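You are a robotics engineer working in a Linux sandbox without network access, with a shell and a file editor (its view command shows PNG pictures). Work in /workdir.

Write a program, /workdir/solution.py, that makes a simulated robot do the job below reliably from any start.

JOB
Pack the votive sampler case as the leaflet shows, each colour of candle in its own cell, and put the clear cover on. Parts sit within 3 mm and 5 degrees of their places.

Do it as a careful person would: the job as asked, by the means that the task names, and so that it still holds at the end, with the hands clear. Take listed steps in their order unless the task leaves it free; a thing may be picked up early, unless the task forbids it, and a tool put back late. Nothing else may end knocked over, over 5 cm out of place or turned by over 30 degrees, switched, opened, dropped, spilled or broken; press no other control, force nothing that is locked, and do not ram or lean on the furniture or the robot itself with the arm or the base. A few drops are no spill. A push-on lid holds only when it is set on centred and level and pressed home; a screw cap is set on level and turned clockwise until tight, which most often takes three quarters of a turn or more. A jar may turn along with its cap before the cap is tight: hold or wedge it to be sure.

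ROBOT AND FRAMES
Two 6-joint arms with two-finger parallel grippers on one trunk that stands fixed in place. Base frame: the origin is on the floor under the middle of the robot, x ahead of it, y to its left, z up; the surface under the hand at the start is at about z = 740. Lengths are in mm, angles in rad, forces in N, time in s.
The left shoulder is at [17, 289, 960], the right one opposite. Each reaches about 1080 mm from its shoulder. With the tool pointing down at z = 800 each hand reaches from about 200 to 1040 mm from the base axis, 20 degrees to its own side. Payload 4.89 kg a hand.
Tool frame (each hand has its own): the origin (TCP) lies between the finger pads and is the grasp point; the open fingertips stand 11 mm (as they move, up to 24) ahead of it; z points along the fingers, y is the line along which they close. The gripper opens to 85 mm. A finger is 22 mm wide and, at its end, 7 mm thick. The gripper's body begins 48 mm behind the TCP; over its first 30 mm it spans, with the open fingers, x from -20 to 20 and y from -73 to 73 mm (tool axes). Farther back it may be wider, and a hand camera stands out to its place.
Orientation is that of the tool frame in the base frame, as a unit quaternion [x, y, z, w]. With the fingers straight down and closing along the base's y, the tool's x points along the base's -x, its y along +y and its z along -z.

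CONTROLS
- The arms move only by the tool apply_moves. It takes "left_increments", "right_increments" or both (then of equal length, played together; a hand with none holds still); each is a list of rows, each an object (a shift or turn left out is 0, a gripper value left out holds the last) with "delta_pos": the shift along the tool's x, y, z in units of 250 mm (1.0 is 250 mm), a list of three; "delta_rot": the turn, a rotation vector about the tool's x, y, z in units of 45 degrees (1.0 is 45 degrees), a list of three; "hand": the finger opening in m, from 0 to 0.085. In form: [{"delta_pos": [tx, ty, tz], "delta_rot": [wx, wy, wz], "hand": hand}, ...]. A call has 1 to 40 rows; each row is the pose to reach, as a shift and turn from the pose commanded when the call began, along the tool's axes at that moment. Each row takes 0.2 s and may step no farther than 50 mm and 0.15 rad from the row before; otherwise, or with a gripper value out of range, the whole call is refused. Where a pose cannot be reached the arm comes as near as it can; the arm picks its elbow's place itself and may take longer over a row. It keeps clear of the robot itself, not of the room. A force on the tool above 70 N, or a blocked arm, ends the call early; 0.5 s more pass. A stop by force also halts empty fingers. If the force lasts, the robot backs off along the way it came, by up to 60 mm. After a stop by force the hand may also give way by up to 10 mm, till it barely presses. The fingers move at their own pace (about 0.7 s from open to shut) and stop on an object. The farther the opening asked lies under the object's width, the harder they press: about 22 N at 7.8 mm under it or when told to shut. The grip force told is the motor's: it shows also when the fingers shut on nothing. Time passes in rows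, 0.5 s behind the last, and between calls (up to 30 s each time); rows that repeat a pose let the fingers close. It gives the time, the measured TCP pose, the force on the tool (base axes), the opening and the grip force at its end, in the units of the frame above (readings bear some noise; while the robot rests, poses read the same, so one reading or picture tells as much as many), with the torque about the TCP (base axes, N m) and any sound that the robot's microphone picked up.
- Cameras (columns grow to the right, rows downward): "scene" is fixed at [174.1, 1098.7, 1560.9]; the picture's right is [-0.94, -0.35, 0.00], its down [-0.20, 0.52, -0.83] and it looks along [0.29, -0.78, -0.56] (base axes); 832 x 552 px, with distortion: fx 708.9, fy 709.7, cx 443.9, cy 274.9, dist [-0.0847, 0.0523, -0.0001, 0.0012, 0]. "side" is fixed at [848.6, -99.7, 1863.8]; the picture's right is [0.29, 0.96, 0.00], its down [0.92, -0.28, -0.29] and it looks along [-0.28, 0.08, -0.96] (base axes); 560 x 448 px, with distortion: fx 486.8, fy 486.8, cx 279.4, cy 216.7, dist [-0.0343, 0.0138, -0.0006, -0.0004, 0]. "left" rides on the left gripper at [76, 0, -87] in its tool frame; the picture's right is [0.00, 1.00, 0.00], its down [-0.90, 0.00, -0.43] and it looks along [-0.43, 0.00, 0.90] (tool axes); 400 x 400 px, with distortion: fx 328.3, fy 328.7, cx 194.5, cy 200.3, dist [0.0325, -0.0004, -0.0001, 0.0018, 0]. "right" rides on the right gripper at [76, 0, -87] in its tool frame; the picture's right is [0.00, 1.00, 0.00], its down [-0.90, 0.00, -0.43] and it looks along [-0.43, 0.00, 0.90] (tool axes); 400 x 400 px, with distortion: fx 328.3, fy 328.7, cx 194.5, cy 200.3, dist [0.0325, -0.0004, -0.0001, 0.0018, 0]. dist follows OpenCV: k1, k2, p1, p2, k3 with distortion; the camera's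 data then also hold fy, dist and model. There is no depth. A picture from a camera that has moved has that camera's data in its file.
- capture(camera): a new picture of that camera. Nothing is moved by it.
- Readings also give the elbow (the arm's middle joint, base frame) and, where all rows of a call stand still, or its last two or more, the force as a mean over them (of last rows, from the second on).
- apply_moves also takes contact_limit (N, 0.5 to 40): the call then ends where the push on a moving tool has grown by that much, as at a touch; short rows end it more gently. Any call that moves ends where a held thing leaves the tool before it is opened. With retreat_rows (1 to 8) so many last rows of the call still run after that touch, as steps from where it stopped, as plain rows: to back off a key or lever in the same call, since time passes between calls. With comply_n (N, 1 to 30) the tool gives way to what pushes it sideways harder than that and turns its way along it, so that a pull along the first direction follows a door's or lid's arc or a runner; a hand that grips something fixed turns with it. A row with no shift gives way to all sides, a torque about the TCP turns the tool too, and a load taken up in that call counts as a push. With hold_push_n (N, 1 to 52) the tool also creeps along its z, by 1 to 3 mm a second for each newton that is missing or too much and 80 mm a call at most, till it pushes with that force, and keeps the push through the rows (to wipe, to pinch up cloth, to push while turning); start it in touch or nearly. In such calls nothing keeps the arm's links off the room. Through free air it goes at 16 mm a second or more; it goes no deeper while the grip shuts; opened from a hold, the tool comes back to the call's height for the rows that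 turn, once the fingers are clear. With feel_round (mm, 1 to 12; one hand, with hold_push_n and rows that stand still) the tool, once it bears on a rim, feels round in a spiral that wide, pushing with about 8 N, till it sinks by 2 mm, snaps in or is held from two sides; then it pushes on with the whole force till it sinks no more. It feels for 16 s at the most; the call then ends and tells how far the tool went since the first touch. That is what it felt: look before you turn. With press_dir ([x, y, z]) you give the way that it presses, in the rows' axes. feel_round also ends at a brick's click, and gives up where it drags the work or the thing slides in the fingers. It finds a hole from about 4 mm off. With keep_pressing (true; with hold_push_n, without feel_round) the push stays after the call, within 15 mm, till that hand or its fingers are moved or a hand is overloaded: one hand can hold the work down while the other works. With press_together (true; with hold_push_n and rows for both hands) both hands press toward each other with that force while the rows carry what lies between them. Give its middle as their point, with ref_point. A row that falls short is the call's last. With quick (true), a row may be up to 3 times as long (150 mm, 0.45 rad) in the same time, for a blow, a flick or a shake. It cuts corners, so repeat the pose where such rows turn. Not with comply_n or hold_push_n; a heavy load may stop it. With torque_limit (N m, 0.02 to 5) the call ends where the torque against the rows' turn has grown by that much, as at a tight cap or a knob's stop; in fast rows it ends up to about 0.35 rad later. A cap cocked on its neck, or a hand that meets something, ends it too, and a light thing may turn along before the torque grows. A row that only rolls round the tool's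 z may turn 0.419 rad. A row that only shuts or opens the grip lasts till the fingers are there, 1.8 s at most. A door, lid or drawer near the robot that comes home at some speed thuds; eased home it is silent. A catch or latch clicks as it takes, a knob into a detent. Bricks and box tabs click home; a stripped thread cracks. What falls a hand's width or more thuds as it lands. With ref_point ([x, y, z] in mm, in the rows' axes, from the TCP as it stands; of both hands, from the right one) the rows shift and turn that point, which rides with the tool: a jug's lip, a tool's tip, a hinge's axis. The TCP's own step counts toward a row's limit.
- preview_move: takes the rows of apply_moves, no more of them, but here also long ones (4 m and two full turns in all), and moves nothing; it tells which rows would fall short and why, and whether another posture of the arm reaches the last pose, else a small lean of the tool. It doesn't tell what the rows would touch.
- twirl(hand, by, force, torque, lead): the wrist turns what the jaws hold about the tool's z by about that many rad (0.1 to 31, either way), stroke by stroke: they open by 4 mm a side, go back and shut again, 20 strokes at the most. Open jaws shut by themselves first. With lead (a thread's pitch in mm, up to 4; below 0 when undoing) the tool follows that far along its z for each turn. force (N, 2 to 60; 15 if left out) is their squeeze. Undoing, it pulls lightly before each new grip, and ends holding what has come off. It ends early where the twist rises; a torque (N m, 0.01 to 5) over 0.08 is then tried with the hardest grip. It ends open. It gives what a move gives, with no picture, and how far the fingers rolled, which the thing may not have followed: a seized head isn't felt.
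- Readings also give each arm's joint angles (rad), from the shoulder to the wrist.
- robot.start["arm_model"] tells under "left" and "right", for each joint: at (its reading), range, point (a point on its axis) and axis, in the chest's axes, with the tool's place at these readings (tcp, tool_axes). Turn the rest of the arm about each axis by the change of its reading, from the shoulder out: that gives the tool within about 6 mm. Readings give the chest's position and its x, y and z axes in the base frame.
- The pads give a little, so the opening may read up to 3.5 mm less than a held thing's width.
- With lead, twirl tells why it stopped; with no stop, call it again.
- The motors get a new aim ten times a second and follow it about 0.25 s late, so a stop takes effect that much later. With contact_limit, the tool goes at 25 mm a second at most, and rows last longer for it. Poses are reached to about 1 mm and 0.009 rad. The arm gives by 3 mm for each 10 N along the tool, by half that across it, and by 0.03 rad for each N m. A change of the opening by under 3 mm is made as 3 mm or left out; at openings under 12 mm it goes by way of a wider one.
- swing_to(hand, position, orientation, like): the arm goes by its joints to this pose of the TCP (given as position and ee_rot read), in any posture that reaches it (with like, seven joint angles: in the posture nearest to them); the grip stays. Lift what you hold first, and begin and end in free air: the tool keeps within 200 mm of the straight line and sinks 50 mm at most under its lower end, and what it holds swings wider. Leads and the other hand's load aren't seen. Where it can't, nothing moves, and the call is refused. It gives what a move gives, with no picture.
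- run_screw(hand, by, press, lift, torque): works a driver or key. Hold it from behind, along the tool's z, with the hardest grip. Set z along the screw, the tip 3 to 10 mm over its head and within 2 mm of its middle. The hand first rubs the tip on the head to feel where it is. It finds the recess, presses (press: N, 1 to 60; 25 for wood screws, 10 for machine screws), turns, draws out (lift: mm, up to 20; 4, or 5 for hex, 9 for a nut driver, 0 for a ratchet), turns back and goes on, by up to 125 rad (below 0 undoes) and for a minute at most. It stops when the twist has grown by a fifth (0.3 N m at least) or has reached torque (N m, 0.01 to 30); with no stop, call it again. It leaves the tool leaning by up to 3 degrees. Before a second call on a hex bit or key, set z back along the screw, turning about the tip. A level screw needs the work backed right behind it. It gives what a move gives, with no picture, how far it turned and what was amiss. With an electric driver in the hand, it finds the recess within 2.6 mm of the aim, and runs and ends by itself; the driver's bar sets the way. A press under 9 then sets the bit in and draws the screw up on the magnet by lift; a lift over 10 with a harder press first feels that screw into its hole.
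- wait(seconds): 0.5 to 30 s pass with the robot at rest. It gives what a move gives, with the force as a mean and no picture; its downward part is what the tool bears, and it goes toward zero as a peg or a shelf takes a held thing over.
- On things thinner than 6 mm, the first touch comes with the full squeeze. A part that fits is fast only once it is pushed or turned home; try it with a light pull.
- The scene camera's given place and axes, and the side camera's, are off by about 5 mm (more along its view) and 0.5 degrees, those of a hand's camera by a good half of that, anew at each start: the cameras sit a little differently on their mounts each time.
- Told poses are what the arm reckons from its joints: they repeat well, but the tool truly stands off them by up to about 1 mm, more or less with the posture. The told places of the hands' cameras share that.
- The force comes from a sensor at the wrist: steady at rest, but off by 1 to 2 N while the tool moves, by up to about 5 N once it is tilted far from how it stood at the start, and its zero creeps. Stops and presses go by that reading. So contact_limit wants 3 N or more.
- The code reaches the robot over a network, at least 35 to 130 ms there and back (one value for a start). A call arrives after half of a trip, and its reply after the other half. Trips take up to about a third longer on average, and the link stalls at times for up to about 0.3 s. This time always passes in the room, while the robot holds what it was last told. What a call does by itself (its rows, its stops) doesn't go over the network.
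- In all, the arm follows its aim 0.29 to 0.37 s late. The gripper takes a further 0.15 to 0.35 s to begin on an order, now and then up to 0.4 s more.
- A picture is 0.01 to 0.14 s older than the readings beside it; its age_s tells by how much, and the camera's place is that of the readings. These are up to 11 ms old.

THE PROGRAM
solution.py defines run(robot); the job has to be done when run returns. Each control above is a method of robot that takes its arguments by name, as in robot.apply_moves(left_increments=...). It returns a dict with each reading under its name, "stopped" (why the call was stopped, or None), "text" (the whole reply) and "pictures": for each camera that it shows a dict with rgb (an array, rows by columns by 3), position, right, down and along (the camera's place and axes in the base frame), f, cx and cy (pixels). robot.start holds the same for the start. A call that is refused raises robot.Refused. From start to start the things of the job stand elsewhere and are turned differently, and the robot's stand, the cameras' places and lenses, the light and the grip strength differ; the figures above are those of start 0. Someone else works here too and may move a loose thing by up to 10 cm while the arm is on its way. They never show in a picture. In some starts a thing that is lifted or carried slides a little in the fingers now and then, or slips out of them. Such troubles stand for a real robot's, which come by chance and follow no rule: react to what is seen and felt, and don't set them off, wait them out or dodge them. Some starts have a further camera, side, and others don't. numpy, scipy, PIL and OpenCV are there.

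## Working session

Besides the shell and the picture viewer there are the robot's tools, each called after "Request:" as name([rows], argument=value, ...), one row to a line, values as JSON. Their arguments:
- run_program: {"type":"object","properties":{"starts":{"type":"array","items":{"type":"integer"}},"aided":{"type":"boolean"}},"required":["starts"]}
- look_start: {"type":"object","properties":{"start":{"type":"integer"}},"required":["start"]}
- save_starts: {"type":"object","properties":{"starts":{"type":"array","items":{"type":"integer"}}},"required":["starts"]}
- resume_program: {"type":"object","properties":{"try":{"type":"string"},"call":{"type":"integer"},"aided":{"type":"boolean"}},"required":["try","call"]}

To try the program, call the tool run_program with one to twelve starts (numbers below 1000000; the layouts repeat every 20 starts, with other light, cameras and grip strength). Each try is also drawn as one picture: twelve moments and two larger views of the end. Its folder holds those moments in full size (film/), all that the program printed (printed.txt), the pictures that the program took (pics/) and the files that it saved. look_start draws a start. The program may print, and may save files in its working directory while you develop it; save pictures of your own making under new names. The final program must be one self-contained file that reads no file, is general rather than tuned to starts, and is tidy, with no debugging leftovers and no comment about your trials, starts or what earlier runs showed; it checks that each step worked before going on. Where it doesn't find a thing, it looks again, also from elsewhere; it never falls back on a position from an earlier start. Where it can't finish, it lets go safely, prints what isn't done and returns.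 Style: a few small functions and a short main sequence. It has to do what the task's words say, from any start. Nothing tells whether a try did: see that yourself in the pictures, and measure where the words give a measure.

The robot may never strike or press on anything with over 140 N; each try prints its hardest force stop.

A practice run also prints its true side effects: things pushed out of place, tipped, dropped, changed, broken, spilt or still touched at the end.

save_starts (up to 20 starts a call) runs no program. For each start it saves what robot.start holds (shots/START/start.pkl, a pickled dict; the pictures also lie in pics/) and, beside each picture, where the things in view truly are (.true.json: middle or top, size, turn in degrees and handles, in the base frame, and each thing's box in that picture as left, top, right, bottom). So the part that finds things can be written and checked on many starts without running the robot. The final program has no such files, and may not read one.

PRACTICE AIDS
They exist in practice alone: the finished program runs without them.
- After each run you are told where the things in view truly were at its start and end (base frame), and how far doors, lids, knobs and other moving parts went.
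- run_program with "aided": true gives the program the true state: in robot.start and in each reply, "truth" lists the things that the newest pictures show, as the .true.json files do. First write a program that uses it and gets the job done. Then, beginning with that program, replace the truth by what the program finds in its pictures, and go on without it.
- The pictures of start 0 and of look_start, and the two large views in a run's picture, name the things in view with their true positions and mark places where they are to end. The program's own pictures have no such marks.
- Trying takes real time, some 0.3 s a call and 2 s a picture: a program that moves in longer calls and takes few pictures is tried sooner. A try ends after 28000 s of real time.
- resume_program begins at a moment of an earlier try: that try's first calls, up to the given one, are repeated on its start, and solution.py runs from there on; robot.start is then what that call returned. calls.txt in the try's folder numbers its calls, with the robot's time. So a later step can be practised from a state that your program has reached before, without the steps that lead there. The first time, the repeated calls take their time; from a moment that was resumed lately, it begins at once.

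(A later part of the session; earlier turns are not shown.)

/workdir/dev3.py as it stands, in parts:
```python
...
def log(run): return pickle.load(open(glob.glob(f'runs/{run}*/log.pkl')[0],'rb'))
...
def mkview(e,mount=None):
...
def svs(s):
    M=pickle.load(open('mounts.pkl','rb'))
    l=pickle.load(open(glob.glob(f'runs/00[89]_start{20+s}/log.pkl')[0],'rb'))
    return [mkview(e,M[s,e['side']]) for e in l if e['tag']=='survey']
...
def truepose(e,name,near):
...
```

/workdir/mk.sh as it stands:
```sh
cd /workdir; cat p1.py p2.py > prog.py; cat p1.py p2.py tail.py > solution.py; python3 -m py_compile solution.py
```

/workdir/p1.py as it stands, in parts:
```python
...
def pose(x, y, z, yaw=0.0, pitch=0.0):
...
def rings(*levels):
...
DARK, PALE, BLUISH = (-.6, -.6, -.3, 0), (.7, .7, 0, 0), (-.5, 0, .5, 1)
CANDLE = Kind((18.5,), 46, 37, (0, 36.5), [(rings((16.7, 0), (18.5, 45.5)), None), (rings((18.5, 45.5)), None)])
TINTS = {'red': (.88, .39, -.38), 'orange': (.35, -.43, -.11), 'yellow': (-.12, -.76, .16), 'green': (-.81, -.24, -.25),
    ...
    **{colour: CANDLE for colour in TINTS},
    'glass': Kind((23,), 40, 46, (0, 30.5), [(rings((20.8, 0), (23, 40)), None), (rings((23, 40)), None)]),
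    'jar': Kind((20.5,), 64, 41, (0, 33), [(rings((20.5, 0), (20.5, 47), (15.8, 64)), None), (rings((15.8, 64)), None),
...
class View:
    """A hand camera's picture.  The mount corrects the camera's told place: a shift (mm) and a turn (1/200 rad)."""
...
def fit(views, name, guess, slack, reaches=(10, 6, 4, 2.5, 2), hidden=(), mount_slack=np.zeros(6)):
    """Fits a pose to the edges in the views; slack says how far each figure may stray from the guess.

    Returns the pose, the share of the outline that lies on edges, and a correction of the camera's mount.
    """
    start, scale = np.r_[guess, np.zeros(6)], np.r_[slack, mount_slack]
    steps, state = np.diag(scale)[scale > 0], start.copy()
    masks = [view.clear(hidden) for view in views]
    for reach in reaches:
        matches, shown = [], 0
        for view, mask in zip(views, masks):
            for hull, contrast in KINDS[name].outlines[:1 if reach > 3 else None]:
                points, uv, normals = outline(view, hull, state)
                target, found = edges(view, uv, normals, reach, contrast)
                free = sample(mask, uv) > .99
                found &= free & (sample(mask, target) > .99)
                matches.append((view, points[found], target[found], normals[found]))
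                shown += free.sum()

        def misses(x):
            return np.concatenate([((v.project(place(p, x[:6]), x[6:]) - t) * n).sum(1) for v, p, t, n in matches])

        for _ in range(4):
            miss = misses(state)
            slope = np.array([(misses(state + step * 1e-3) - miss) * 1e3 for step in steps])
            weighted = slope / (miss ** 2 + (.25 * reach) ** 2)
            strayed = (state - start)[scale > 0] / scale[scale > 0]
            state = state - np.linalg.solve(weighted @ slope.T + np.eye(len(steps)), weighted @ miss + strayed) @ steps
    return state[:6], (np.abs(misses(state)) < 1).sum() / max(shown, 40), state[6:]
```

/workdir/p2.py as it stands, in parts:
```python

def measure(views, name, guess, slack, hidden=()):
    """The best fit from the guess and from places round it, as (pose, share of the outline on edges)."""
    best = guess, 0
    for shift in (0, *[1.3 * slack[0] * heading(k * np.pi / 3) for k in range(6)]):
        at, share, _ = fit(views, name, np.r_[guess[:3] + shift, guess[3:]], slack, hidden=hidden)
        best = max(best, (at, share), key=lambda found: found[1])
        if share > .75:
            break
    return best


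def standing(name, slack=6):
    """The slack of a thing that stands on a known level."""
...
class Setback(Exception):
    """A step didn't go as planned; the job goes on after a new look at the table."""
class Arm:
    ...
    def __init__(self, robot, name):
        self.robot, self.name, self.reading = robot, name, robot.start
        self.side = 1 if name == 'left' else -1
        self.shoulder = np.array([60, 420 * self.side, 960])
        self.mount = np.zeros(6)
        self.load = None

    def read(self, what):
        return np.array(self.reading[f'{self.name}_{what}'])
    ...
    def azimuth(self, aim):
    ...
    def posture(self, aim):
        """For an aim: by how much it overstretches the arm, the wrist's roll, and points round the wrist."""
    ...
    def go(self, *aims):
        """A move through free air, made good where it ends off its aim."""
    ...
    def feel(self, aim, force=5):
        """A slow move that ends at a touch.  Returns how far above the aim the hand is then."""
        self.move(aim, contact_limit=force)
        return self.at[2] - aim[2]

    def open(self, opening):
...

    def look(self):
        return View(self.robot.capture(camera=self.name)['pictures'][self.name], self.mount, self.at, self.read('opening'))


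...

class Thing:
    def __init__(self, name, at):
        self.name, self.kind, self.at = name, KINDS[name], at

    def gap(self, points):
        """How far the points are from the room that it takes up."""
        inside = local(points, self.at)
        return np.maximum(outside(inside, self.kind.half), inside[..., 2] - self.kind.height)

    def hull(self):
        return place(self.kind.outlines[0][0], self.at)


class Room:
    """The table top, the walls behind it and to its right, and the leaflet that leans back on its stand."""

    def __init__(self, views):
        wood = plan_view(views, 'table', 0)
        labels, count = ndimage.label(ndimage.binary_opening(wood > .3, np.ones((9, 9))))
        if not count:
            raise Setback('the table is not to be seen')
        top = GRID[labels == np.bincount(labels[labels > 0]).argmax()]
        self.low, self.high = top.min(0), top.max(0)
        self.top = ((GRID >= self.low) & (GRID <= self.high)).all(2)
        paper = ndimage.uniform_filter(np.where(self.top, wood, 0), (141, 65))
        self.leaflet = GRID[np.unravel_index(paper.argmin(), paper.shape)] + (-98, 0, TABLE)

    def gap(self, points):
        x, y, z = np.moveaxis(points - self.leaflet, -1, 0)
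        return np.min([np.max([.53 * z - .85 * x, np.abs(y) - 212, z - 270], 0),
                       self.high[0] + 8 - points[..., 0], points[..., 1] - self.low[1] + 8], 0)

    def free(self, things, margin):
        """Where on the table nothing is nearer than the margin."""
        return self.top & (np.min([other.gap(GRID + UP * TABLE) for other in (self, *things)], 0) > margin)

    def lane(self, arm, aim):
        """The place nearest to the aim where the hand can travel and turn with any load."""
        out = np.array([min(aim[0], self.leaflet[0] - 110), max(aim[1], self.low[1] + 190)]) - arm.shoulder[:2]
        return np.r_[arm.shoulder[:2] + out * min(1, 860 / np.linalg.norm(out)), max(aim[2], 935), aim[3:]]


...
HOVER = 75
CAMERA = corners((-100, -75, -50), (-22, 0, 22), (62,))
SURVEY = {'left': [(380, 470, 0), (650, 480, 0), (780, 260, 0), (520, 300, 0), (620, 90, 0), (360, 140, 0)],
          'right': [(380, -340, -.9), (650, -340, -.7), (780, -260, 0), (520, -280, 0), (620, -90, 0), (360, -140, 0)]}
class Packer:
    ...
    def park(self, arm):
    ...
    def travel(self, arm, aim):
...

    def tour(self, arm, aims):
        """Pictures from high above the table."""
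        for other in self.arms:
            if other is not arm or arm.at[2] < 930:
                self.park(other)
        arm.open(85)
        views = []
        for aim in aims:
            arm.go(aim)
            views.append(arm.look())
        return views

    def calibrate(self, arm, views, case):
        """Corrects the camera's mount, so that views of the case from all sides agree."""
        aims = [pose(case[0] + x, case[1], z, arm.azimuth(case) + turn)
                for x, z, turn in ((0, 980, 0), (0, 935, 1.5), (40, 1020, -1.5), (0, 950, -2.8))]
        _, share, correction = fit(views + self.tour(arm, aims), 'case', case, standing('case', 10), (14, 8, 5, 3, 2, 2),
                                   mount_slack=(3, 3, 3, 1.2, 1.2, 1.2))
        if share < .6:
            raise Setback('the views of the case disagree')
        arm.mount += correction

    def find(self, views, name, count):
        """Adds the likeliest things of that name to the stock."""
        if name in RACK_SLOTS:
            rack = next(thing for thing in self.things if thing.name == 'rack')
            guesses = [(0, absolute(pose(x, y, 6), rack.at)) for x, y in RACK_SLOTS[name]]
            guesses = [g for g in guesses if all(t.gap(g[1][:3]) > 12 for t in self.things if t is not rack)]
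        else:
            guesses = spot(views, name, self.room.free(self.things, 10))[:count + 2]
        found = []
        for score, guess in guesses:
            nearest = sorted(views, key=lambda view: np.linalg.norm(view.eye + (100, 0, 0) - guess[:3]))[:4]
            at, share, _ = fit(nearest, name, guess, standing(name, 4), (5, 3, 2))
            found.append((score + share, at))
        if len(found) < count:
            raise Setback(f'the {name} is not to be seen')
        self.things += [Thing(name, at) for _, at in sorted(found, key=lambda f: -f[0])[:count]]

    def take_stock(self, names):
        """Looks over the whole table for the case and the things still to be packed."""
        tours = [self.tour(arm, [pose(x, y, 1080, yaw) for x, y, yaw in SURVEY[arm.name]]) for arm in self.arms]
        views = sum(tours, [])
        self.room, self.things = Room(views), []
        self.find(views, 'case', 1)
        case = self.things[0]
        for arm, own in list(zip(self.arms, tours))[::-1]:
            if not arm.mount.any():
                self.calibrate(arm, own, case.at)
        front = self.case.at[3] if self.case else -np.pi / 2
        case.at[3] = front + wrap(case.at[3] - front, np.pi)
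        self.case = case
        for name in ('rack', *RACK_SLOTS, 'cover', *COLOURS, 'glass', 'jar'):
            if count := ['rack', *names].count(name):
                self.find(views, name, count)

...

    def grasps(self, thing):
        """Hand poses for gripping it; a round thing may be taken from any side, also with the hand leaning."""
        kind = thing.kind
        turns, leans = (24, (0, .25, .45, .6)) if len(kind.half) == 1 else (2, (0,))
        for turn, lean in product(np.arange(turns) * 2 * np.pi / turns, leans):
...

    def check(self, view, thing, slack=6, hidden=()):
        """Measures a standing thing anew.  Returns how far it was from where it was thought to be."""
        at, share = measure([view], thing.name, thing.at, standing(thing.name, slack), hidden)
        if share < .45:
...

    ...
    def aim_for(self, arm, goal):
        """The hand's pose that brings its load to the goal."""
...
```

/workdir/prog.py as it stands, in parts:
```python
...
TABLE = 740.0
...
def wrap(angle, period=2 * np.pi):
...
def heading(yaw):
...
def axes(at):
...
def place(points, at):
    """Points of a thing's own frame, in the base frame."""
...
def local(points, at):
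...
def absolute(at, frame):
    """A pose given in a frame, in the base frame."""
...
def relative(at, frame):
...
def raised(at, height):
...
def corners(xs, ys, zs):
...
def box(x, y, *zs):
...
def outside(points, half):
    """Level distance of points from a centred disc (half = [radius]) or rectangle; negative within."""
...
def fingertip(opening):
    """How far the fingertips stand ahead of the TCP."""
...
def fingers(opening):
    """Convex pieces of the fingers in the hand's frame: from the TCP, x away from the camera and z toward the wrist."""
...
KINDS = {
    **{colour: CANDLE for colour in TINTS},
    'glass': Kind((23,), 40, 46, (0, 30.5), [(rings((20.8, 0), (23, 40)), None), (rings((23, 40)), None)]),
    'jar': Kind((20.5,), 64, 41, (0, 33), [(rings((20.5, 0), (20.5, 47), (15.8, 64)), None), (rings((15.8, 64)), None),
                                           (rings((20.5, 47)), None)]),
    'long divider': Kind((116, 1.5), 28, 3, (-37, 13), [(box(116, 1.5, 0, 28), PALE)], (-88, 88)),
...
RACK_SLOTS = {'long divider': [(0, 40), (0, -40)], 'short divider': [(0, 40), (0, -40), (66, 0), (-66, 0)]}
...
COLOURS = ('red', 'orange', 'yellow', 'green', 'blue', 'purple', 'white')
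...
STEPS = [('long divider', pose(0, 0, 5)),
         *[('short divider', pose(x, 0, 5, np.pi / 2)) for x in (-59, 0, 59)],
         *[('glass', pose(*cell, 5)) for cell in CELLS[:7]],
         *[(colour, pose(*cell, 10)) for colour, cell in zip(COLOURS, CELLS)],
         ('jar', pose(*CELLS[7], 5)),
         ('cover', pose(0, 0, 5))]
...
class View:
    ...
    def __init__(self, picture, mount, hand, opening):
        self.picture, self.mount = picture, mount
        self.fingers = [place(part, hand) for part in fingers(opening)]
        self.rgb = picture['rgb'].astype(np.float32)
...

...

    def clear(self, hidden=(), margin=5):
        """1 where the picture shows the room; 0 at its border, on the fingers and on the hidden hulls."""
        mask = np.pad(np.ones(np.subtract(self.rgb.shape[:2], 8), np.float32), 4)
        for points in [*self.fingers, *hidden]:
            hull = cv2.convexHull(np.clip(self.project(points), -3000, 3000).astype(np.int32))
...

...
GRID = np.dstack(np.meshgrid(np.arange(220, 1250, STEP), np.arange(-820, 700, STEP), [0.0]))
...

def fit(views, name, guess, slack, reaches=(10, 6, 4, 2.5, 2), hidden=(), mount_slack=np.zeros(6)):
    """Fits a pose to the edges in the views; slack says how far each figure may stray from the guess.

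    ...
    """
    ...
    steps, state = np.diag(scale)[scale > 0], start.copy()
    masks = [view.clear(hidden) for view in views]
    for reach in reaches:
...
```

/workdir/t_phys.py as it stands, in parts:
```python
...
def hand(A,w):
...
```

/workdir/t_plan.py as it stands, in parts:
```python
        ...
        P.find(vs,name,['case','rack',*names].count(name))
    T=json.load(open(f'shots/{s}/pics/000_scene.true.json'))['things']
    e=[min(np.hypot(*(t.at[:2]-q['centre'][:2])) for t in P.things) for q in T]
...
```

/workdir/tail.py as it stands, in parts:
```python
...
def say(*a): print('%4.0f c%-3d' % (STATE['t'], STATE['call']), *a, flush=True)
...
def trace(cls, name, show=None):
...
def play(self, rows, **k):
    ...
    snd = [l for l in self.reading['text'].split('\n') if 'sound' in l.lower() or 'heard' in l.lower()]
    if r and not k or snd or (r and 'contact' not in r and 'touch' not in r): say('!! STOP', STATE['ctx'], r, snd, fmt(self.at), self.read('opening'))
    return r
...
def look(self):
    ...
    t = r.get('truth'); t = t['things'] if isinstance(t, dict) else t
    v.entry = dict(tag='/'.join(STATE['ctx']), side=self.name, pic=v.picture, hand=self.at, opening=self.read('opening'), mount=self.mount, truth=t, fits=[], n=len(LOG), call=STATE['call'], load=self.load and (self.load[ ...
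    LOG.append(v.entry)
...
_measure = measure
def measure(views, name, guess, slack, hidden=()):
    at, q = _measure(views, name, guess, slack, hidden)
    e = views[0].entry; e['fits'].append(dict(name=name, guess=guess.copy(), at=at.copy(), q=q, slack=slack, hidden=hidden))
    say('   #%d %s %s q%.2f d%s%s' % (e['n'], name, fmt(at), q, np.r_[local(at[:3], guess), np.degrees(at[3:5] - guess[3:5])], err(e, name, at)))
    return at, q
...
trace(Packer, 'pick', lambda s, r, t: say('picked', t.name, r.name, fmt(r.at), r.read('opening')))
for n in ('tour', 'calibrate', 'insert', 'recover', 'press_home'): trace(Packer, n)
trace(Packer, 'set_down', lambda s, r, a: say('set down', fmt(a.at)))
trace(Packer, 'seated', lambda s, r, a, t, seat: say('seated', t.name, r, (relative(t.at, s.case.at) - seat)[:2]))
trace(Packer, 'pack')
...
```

View /workdir/v/a.png

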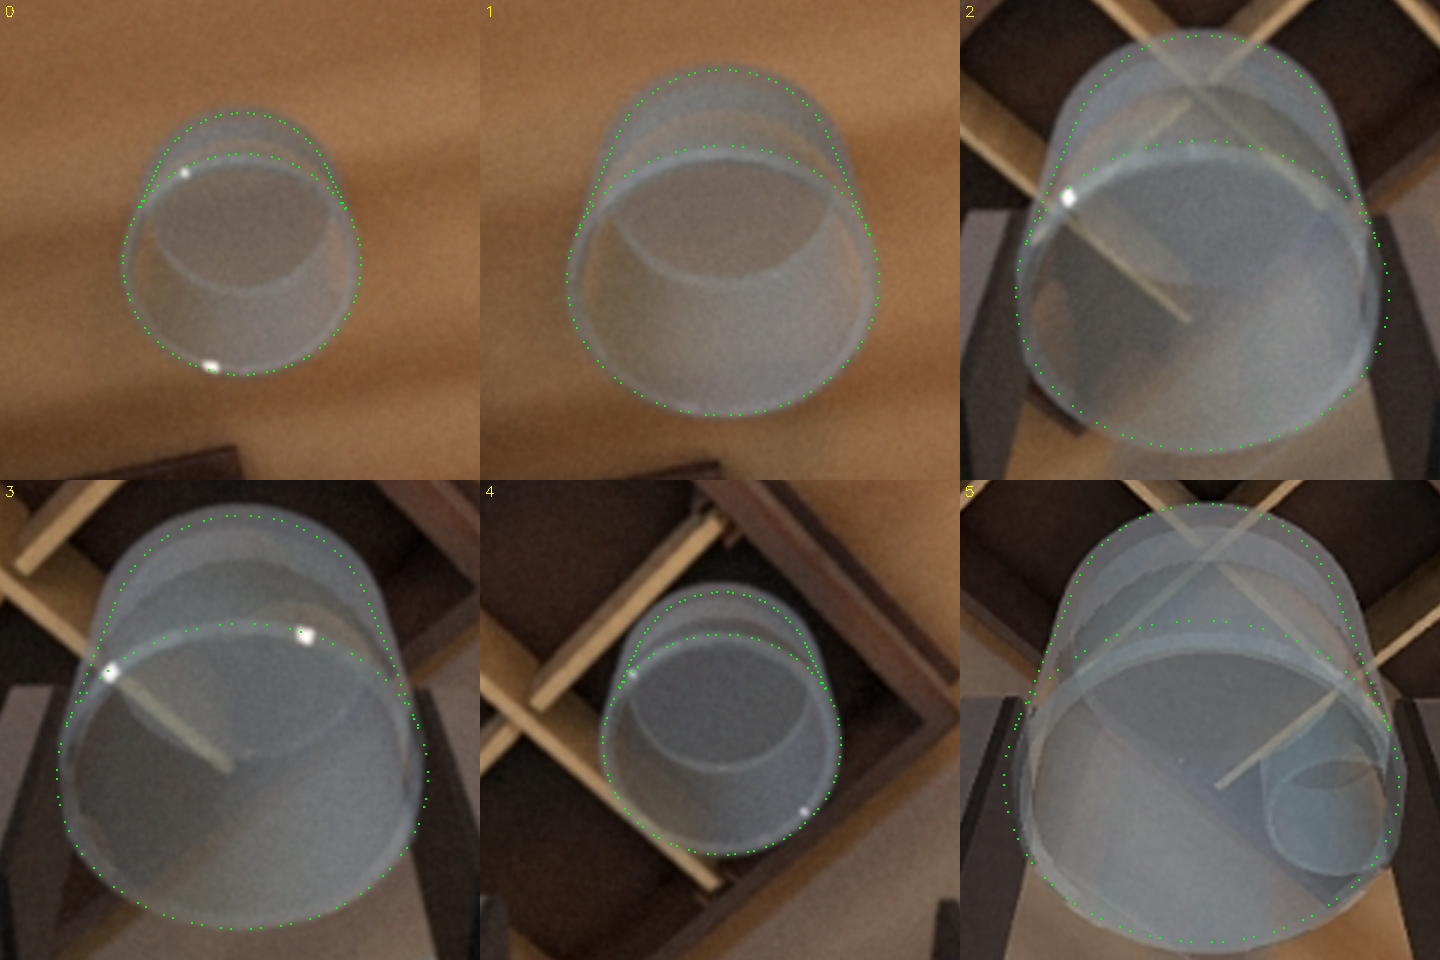

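```bash
cd /workdir && python3 - <<'EOF'
s=open('p1.py').read()
s=s.replace("[(rings((20.8, 0), (23, 40)), None)","[(rings((23, 0), (23, 40)), None)")
s=s.replace("rings((16.7, 0), (18.5, 45.5))","rings((17, 0), (18.5, 45.5))")
open('p1.py','w').write(s)
EOF
sh mk.sh; cat > t_f.py <<'EOF'
from dev3 import *
import sys
def proj(self, points, correction=0):
    m=self.mount+correction
    uv=View.project0(self,points,np.asarray(m[:6])-0) 
    c=np.array([self.picture['cx'],self.picture['cy']])
    return c+(uv-c)*(1+m[6]/100)
def project0(self, points, mount):
        turn = cv2.Rodrigues(mount[3:] / 200)[0] @ self.told
        q = (points - (self.eye + mount[:3] @ self.told)) @ turn.T
        x, y = (q[..., k] / np.maximum(q[..., 2], 1) for k in (0, 1))
        k1, k2, p1, p2, _ = self.picture['dist']
        r = np.minimum(x * x + y * y, 2)
        g = 1 + k1 * r + k2 * r * r
        u = x * g + 2 * p1 * x * y + p2 * r
        v = y * g + 2 * p2 * x * y + p1 * r
        u, v = u + 2 * p2 * x * x, v + 2 * p1 * y * y
        return np.stack([self.picture['cx'] + self.picture['f'] * u, self.picture['cy'] + self.picture['fy'] * v], -1)
View.project0=project0; View.project=proj
import inspect
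src=inspect.getsource(fit).replace('np.r_[guess, np.zeros(6)]','np.r_[guess, np.zeros(7)]'); exec(src,prog.__dict__)
def both(es,g):
    o=''
    for fs in(0,2):
        vs=[mkview(e,np.zeros(7)) for e in es]
        a,q,m=prog.fit(vs,'case',g,(10,10,0,.1,0,0),(14,8,5,3,2,2,2),mount_slack=(3,3,5,1.2,1.2,1.2,fs))
        o+=' %s q%.2f'%(m,q)
    return o
l=log('011')
for side in('left','right'): print(side,both([e for e in l[:20] if e['side']==side],pose(609,-27,740,-np.pi/2)))
for s in range(0,20,2):
    l=pickle.load(open(glob.glob(f'runs/00[89]_start{20+s}/log.pkl')[0],'rb')); T=json.load(open(f'shots/{s}/pics/000_scene.true.json'))['things'][0]
    for side in('left','right'): print(s,side,both([e for e in l if e['side']==side],pose(*T['centre'][:2],740,np.radians(T['yaw']))))
EOF
OMP_NUM_THREADS=1 python3 t_f.py
```

```text
left  [-1.62  3.42 -1.19  0.6  -1.16  0.44  0.  ] q0.84 [-1.89  3.29  0.    0.68 -1.37  0.58 -0.46] q0.84
right  [1.08 0.33 6.77 0.31 0.6  0.4  0.  ] q0.83 [ 1.16  0.33  7.24  0.31  0.66  0.37 -0.17] q0.84
0 left  [-1.59  3.9  -3.13  0.3  -0.54 -0.99  0.  ] q0.86 [-1.6   3.9  -3.03  0.3  -0.54 -0.98 -0.04] q0.86
0 right  [-1.06  1.8  -4.94 -0.24 -0.09  0.44  0.  ] q0.87 [-0.93  1.78 -4.39 -0.23  0.01  0.37 -0.2 ] q0.87
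2 left  [ 0.56  2.9   1.59  1.28 -0.44 -0.62  0.  ] q0.88 [-0.18  2.98  3.7   1.22 -0.98 -0.46 -0.8 ] q0.89
2 right  [-0.3  -1.49  4.22  1.69 -0.6   0.46  0.  ] q0.82 [-0.35 -1.43  5.3   1.65 -0.61  0.39 -0.42] q0.82
4 left  [-4.03  2.41 -3.78 -0.76 -0.07 -0.38  0.  ] q0.84 [-4.31  2.25 -2.24 -0.67 -0.27 -0.32 -0.57] q0.84
4 right  [ 4.13  1.33 -1.12 -0.23  0.97 -0.79  0.  ] q0.86 [ 4.31  1.32 -0.17 -0.23  1.12 -0.87 -0.36] q0.87
6 left  [-2.97 -0.4   1.09 -1.46 -1.42  0.69  0.  ] q0.85 [-3.02 -0.41  1.39 -1.46 -1.47  0.7  -0.11] q0.85
6 right  [ 2.8  -2.58 -2.93 -0.47 -0.25 -1.38  0.  ] q0.85 [ 3.09 -2.66 -1.04 -0.44 -0.03 -1.53 -0.7 ] q0.87
8 left  [ 2.54  0.96 -5.06  0.33  0.37  0.54  0.  ] q0.91 [ 2.21  0.94 -2.63  0.32  0.12  0.69 -0.89] q0.92
8 right  [-0.09 -5.02  4.79 -0.22 -0.03  0.61  0.  ] q0.83 [-0.02 -5.03  5.12 -0.22  0.03  0.56 -0.12] q0.83
10 left  [-3.87  1.28 -4.01  1.38 -1.16 -0.09  0.  ] q0.84 [-4.41  1.14 -1.82  1.47 -1.55  0.02 -0.82] q0.84
10 right  [ 0.93 -1.31 -0.74  0.59  0.01 -0.12  0.  ] q0.89 [ 1.25 -1.18  0.57  0.49  0.24 -0.2  -0.47] q0.89
12 left  [ 1.56  0.05 -2.86  1.5   0.12 -0.02  0.  ] q0.85 [ 1.41 -0.   -2.26  1.53  0.02  0.02 -0.22] q0.85
12 right  [ 0.77 -2.47 -2.97  0.8   0.55 -0.27  0.  ] q0.87 [ 1.   -2.43 -1.79  0.77  0.72 -0.29 -0.44] q0.88
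14 left  [-2.33  2.12 -7.07  0.84 -1.55 -1.35  0.  ] q0.86 [-3.02  2.08 -4.5   0.85 -2.04 -1.29 -0.91] q0.87
14 right  [ 1.71  0.73 -0.04 -0.44 -0.09 -0.15  0.  ] q0.84 [ 1.96  0.65  1.48 -0.4   0.09 -0.19 -0.58] q0.83
16 left  [-2.27  1.3  -5.49 -0.67  0.12 -1.11  0.  ] q0.92 [-2.46  1.31 -4.81 -0.67 -0.02 -1.07 -0.25] q0.92
16 right  [-2.    1.62 -0.21  0.42 -0.19  0.25  0.  ] q0.84 [-1.84  1.65  1.04  0.39 -0.07  0.21 -0.47] q0.84
18 left  [-3.8   3.25 -3.02  0.32 -0.69  1.15  0.  ] q0.86 [-3.79  3.28 -2.53  0.29 -0.69  1.19 -0.18] q0.86
18 right  [-0.82  1.46 -5.05  0.25  0.03  0.18  0.  ] q0.86 [-0.82  1.43 -5.16  0.27  0.02  0.2   0.04] q0.86
```

```bash
cd /workdir && cat > t_re.py <<'EOF'
from dev3 import *
import sys
def evaluate(runs,names,cond=lambda e,f:True,verbose=False):
    R={}
    for run in runs:
        for e in log(run):
            v=None
            for f in e['fits']:
                if f['name'] not in names or not cond(e,f): continue
                v=v or mkview(e); t=truepose(e,f['name'],f['at'])
                if t is None or t[1]>1: continue
                g=t[0]+np.r_[np.random.randn(2)*min(1.5,f['slack'][0]/2),0,0,0,0]
                at,q=measure([v],f['name'],g,f['slack'],f['hidden'])
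                d=(at[:3]-t[0][:3])@axes(pose(0,0,0,e['hand'][3]))
                key=(f['name'] if f['name'] not in COLOURS else 'candle',e['tag'].split('/')[-1],'free' if f['slack'][2] else 'fix',f['slack'][0])
                R.setdefault(key,[]).append(np.r_[d,np.degrees(at[4]),q])
                if verbose: print(run,e['n'],key,R[key][-1])
    for k in sorted(R):
        a=np.array(R[k]); print(k,len(a),'mean',a.mean(0),'sd',a.std(0),'max',np.abs(a[:,:2]).max(0),'qmin %.2f'%a[:,4].min())
if __name__=='__main__':
    evaluate(['011'],['glass'],lambda e,f:e['n']<110)
EOF
OMP_NUM_THREADS=1 python3 t_re.py
```

```text
('glass', 'insert', 'fix', 1.5) 8 mean [ 0.81 -0.26  0.    0.    0.78] sd [0.51 0.46 0.   0.   0.05] max [1.71 0.75] qmin 0.69
('glass', 'insert', 'free', 4) 8 mean [ 0.72 -0.19  1.3  -2.93  0.84] sd [0.57 0.5  0.32 1.03 0.03] max [1.72 0.9 ] qmin 0.78
('glass', 'pick', 'fix', 3) 5 mean [0.19 0.02 0.   0.   0.85] sd [0.22 0.27 0.   0.   0.09] max [0.44 0.48] qmin 0.67
('glass', 'pick', 'fix', 6) 5 mean [ 0.01 -0.04  0.    0.    0.92] sd [0.14 0.27 0.   0.   0.05] max [0.2  0.43] qmin 0.82
('glass', 'seated', 'fix', 2) 2 mean [0.11 0.11 0.   0.   0.85] sd [0.06 0.26 0.   0.   0.02] max [0.18 0.37] qmin 0.83
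```

```bash
cd /workdir && python3 - <<'EOF'
s=open('p1.py').read()
s=s.replace("self.fingers = [place(part, hand) for part in fingers(opening)]","self.blocked = [place(part, hand) for part in fingers(opening)]")
s=s.replace('''    def clear(self, hidden=(), margin=5):
        """1 where the picture shows the room; 0 at its border, on the fingers and on the hidden hulls."""''','''    def clear(self, margin=5):
        """1 where the picture shows the room; 0 at its border and where the fingers or their load block the view."""''')
s=s.replace("for points in [*self.fingers, *hidden]","for points in self.blocked")
s=s.replace("reaches=(10, 6, 4, 2.5, 2), hidden=(), mount_slack","reaches=(10, 6, 4, 2.5, 2), mount_slack")
s=s.replace("view.clear(hidden)","view.clear()")
open('p1.py','w').write(s)
s=open('p2.py').read()
s=s.replace("def measure(views, name, guess, slack, hidden=()):","def measure(views, name, guess, slack):").replace(", slack, hidden=hidden)",", slack)")
a=s.index("class Thing:"); b=s.index("class Room:")
s=s[:a]+'''class Thing:
    def __init__(self, name, at):
        self.name, self.kind, self.at = name, KINDS[name], at
        self.round = len(self.kind.half) == 1
        self.packed = False

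    def gap(self, points):
        """How far the points are from the room that it takes up."""
        inside = local(points, self.at)
        return np.maximum(outside(inside, self.kind.half), inside[..., 2] - self.kind.height)


'''+s[b:]
a=s.index("    def tour(self"); b=s.index("    def calibrate")
s=s[:a]+'''    def look(self, arm):
        """A picture of the room.  It also tells how a load sits between the fingers, where it may have slid or swung."""
        view = arm.look()
        if thing := arm.load:
            guess = absolute(arm.hold, arm.at)
            still = measure([view], thing.name, guess, (1, 1, 0, 0, 0, 0) if thing.name in RACK_SLOTS else (.1, .1, 0, 0, 0, 0))
            slid = measure([view], thing.name, guess, (4, 4, 6, 0, .1, 0))
            thing.at = slid[0] if slid[1] > max(still[1] + .3, .6) else still[0] if still[1] > .45 else guess
            arm.hold = relative(thing.at, arm.at) * (1, 1, 1, 0, 1, 0)
            view.blocked.append(place(thing.kind.outlines[0][0], thing.at))
        return view

    def tour(self, arm, aims):
        """Pictures from high above the table."""
        for other in self.arms:
            if other is not arm or arm.at[2] < 930:
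                self.park(other)
        if not arm.load:
            arm.open(85)
        views = []
        for aim in aims:
            arm.go(aim)
            views.append(self.look(arm))
        return views

'''+s[b:]
s=s.replace("        self.load = None\n\n    def read","        self.load = self.hold = None\n\n    def read")
a=s.index("    def take_stock(self"); b=s.index("    def grasps(self")
s=s[:a]+'''    def take_stock(self):
        """Looks over the whole table for the case and for the parts that are neither in it nor in a hand."""
        tours = [self.tour(arm, [pose(x, y, 1080, yaw) for x, y, yaw in SURVEY[arm.name]]) for arm in self.arms]
        views = sum(tours, [])
        self.room = Room(views)
        case, = self.find(views, 'case', 1, [])
        for arm, own in list(zip(self.arms, tours))[::-1]:
            if not arm.mount.any():
                self.calibrate(arm, own, case.at)
        front = self.case.at[3] if self.case else -np.pi / 2
        case.at[3] = front + wrap(case.at[3] - front, np.pi)
        inside = [thing for thing in self.things if thing is not self.case and self.case.gap(thing.at[:3]) < 0]
        for thing in inside:
            thing.at = absolute(relative(thing.at, self.case.at), case.at)
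        self.case, self.things = case, [case, *inside]
        things = self.things + [arm.load for arm in self.arms if arm.load]
        for name in ('rack', *RACK_SLOTS, 'cover', *COLOURS, 'glass', 'jar'):
            if count := ['rack', *(name for name, _ in STEPS)].count(name) - sum(t.name == name for t in things):
                things += self.find(views, name, count, things)
        self.things = things

    def plan(self, arms, aims, thing):
        """The best (arm, aim, opening) of those that reach and keep clear, or None."""
        others = [t for t in self.things if t is not thing and t.name not in RACK_SLOTS and (t.round or t.gap(thing.at[:3]) > 0)]
        options = []
        for arm, aim, opening in product(arms, aims, thing.kind.width + np.array((20, 9))):
            _, roll, wrist = arm.posture(aim)
            if abs(roll) < 2.85 and arm.posture(raised(aim, 25))[0] < 0:
                points = np.vstack([place(np.vstack([*fingers(opening)[:4], BODY]), aim), wrist])
                gap = min(other.gap(points).min() for other in (self.room, *others))
                cost = (60 * abs(aim[4]) - min(gap, 12) - .6 * opening + abs(wrap(aim[3] - arm.azimuth(aim)))
                        + np.linalg.norm(aim[:3] - arm.shoulder) / 100)
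                options += [(cost, arm, aim, opening)] * bool(gap > 1)
        return min(options, key=lambda option: option[0])[1:] if options else None

'''+s[b:]
s=s.replace('''    def find(self, views, name, count):
        """Adds the likeliest things of that name to the stock."""''','''    def find(self, views, name, count, known):
        """The likeliest things of that name, besides those known."""''')
s=s.replace("rack = next(thing for thing in self.things if","rack = next(thing for thing in known if").replace("> 12 for t in self.things if t is not rack","> 12 for t in known if t is not rack").replace("self.room.free(self.things, 10))","self.room.free(known, 10))")
s=s.replace("        self.things += [Thing(name, at) for _, at in sorted","        return [Thing(name, at) for _, at in sorted")
s=s.replace("CAMERA = corners((-100, -75, -50), (-22, 0, 22), (62,))","BODY = np.vstack([box(20, 73, 48), corners((-100, -75, -50), (-22, 0, 22), (62,))])")
s=s.replace("if len(kind.half) == 1 else (2, (0,))","if thing.round else (2, (0,))")
a=s.index("    def check(self"); 
s=s[:a]+'''    def check(self, views, thing, slack=6):
        """Measures a standing thing anew.  Returns how far it was from where it was thought to be."""
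        at, share = measure(views, thing.name, thing.at, standing(thing.name, slack))
        if share < .45:
            raise Setback(f'the {thing.name} is not where it was')
        shift, thing.at = np.linalg.norm((at - thing.at)[:2]), at
        return shift

    def pick(self, thing):
        """Grips the thing and lifts it.  Returns the arm that holds it."""
        kind = thing.kind
        choice = self.plan(self.arms, list(self.grasps(thing)), thing)
        if not choice:
            raise Setback(f'the {thing.name} is out of reach')
        arm, aim, opening = choice
        thing.at[3] = aim[3]
        grasp = relative(aim, thing.at)
        self.travel(arm, raised(aim, HOVER))
        arm.open(opening)
        self.check([arm.look()], thing)
        arm.go(raised(absolute(grasp, thing.at), kind.height - kind.grip[1] + 16))
        if self.check([arm.look()], thing, 3) > 4:
            raise Setback(f'the {thing.name} has moved')
        if arm.feel(absolute(grasp, thing.at)) > 2:
            raise Setback(f'the fingers met something over the {thing.name}')
        arm.open(kind.width - 10)
        if not max(1, kind.width - 4) < arm.read('opening') < kind.width + 3:
            raise Setback(f'the fingers missed the {thing.name}')
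        arm.load, arm.hold = thing, relative(thing.at, arm.at) * (1, 0, 1, 0, 1, 0)
        arm.go(raised(arm.at, 30), raised(arm.at, HOVER))
        return arm

    def set_down(self, arm):
        """Stands the load on a free part of the table."""
        thing = arm.load
        free = ndimage.binary_erosion(self.room.free([t for t in self.things if t is not thing], thing.kind.half[0] + 10),
                                      iterations=12)
        easy = (arm.at[:3] + arm.shoulder + (500, -200 * arm.side, 0)) / 2
        for x, y, _ in sorted(GRID[::8, ::8][free[::8, ::8]], key=lambda spot: np.linalg.norm((spot - easy)[:2])):
            thing.at = pose(x, y, TABLE)
            again = self.plan([arm], list(self.grasps(thing)), thing)
            choice = self.plan([arm], [arm.aim_for(pose(x, y, TABLE, yaw)) for yaw in np.arange(-3, 3, .25)], thing)
            if choice and again and abs(again[1][4]) < .1:
                self.travel(arm, raised(choice[1], HOVER))
                arm.feel(raised(choice[1], -5))
                return arm.release(TABLE)
        raise Setback(f'there is no room for the {thing.name}')

    def insert(self, arm, seat):
        """Lowers the load into its seat and lets go.  Round things go in with the fingers in the cell's corners."""
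        thing, case = arm.load, self.case
        seats = [seat + pose(0, 0, 0, k * np.pi / 4) for k in ((1, 3, 5, 7) if thing.round else (0, 4))]
        seat = min(seats, key=lambda s: abs(wrap(s[3] + case.at[3] - arm.azimuth(case.at))))
        yaw = seat[3] + case.at[3]
        for nudge in (0, -.8, .8, -1.6, 1.6):
            self.travel(arm, pose(*case.at[:2] - 40 * heading(yaw)[:2], 945, yaw))
            views = [self.look(arm)]
            self.check(views, case)
            arm.go(raised(arm.aim_for(absolute(seat, case.at)), HOVER))
            arm.feel(raised(arm.aim_for(absolute(seat, case.at)), 42))
            views.append(self.look(arm))
            self.check(views, case, 1.5)
            goal = absolute(pose(nudge, 0, 0), absolute(seat, case.at))
            if arm.feel(raised(arm.aim_for(goal), -5)) - 5 < (26 if thing.name in RACK_SLOTS else 8):
                return arm.release(goal[2])
            arm.go(raised(arm.aim_for(goal), HOVER))
        raise Setback(f'the {thing.name} does not go in')

    def press_home(self, arm, thing, seat):
        """Presses on its top with shut fingers.  Returns whether that lies as low as it should."""
        goal = absolute(seat, self.case.at)
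        arm.open(0)
        for _ in range(3):
            heights = []
            for x in thing.kind.presses:
                top = pose(*place((x, 0, thing.kind.height + fingertip(0)), goal), arm.at[3])
                arm.go(raised(top, 36))
                heights.append(arm.feel(raised(top, -6), 12) - 6)
                arm.go(raised(top, 36))
            if np.abs(heights).max() < 2.5:
                return True
        return False

    def sits_right(self, arm, thing, seat):
        """Whether a round thing is seen in its seat."""
        views = [arm.look()]
        self.check(views, thing, 2)
        return np.linalg.norm((relative(thing.at, self.case.at) - seat)[:2]) < 2

    def pack(self, name, seat):
        """Brings a thing of that name into its seat, taking it up again if need be."""
        loose = [t for t in self.things if t.name == name and not t.packed]
        arm = next((arm for arm in self.arms if arm.load), None)
        thing = arm.load if arm else min(loose, key=lambda t: self.case.gap(t.at[:3]))
        for _ in range(4):
            if not (arm and arm.load):
                arm = self.pick(thing)
            if thing.round and abs(arm.hold[4]) > .15:
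                self.set_down(arm)
                continue
            self.insert(arm, seat)
            thing.packed = (self.sits_right if thing.round else self.press_home)(arm, thing, seat)
            if thing.packed:
                return
        raise Setback(f'the {name} does not sit right')

    def back_off(self):
        """Takes the hands clear."""
        for arm in self.arms:
            if arm.load and arm.read('opening') < max(1, arm.load.kind.width - 4):
                self.things.remove(arm.load)
                arm.load = None
            if arm.at[2] < 860:
                if not arm.load:
                    arm.open(min(85, arm.read('opening') + 8))
                arm.go(raised(arm.at, HOVER))
            self.park(arm)


def run(robot):
    packer, steps = Packer(robot), list(STEPS)
    for _ in range(5):
        try:
            packer.back_off()
            if not steps:
                break
            packer.take_stock()
            while steps:
                packer.pack(*steps[0])
                steps.pop(0)
        except Setback as setback:
            print('Setback:', setback)
    print('Not packed: ' + ', '.join(name for name, _ in steps) if steps else 'The case is packed and covered.')
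'''
s=s.replace('''        """A slow move that ends at a touch.  Returns how far above the aim the hand is then."""
''','''        """Goes over the aim and slowly down to it, or to a touch.  Returns how far above the aim the hand is then."""
        if np.linalg.norm((self.at - aim)[:2]) > .4:
            self.go(np.r_[aim[:2], self.at[2], aim[3:]])
''')
s=s.replace('''    def look(self):
        return View''','''    def aim_for(self, goal):
        """The hand's pose that brings its load to the goal."""
        return absolute(relative(np.zeros(6), self.hold), goal)

    def release(self, level):
        """Lets the load stand on that level, and rises."""
        thing, self.load = self.load, None
        x, y, _, yaw, _, _ = absolute(self.hold, self.at)
        thing.at = pose(x, y, level, yaw)
        self.open(thing.kind.width + 9)
        self.go(raised(self.at, HOVER))

    def look(self):
        return View''')
open('p2.py','w').write(s)
s=open('tail.py').read()
s=s.replace("def measure(views, name, guess, slack, hidden=()):","def measure(views, name, guess, slack):").replace("_measure(views, name, guess, slack, hidden)","_measure(views, name, guess, slack)").replace("hidden=hidden))","blocked=list(views[-1].blocked), ns=[v.entry['n'] for v in views]))").replace("e = views[0].entry","e = views[-1].entry")
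s=s.replace("self.load and (self.load[0].name, self.load[1])","self.load and (self.load.name, self.hold)")
s=s.replace("if r and not k or snd or (r and 'contact' not in r and 'touch' not in r)","if snd or (r and 'changed by as much' not in r)")
s=s.replace("for n in ('tour', 'calibrate', 'insert', 'recover', 'press_home')","for n in ('tour', 'calibrate', 'insert', 'back_off')")
s=s.replace("trace(Packer, 'seated', lambda s, r, a, t, seat: say('seated', t.name, r, (relative(t.at, s.case.at) - seat)[:2]))","for n in ('sits_right', 'press_home'): trace(Packer, n, lambda s, r, a, t, seat: say('seated', t.name, r, (relative(t.at, s.case.at) - seat)[:2]))")
open('tail.py','w').write(s)
s=open('t_re.py').read().replace("f['slack'],f['hidden'])","f['slack'])")
open('t_re.py','w').write(s)
EOF
sh mk.sh; python3 -m pyflakes prog.py 2>/dev/null
```

```text
(no output)
```

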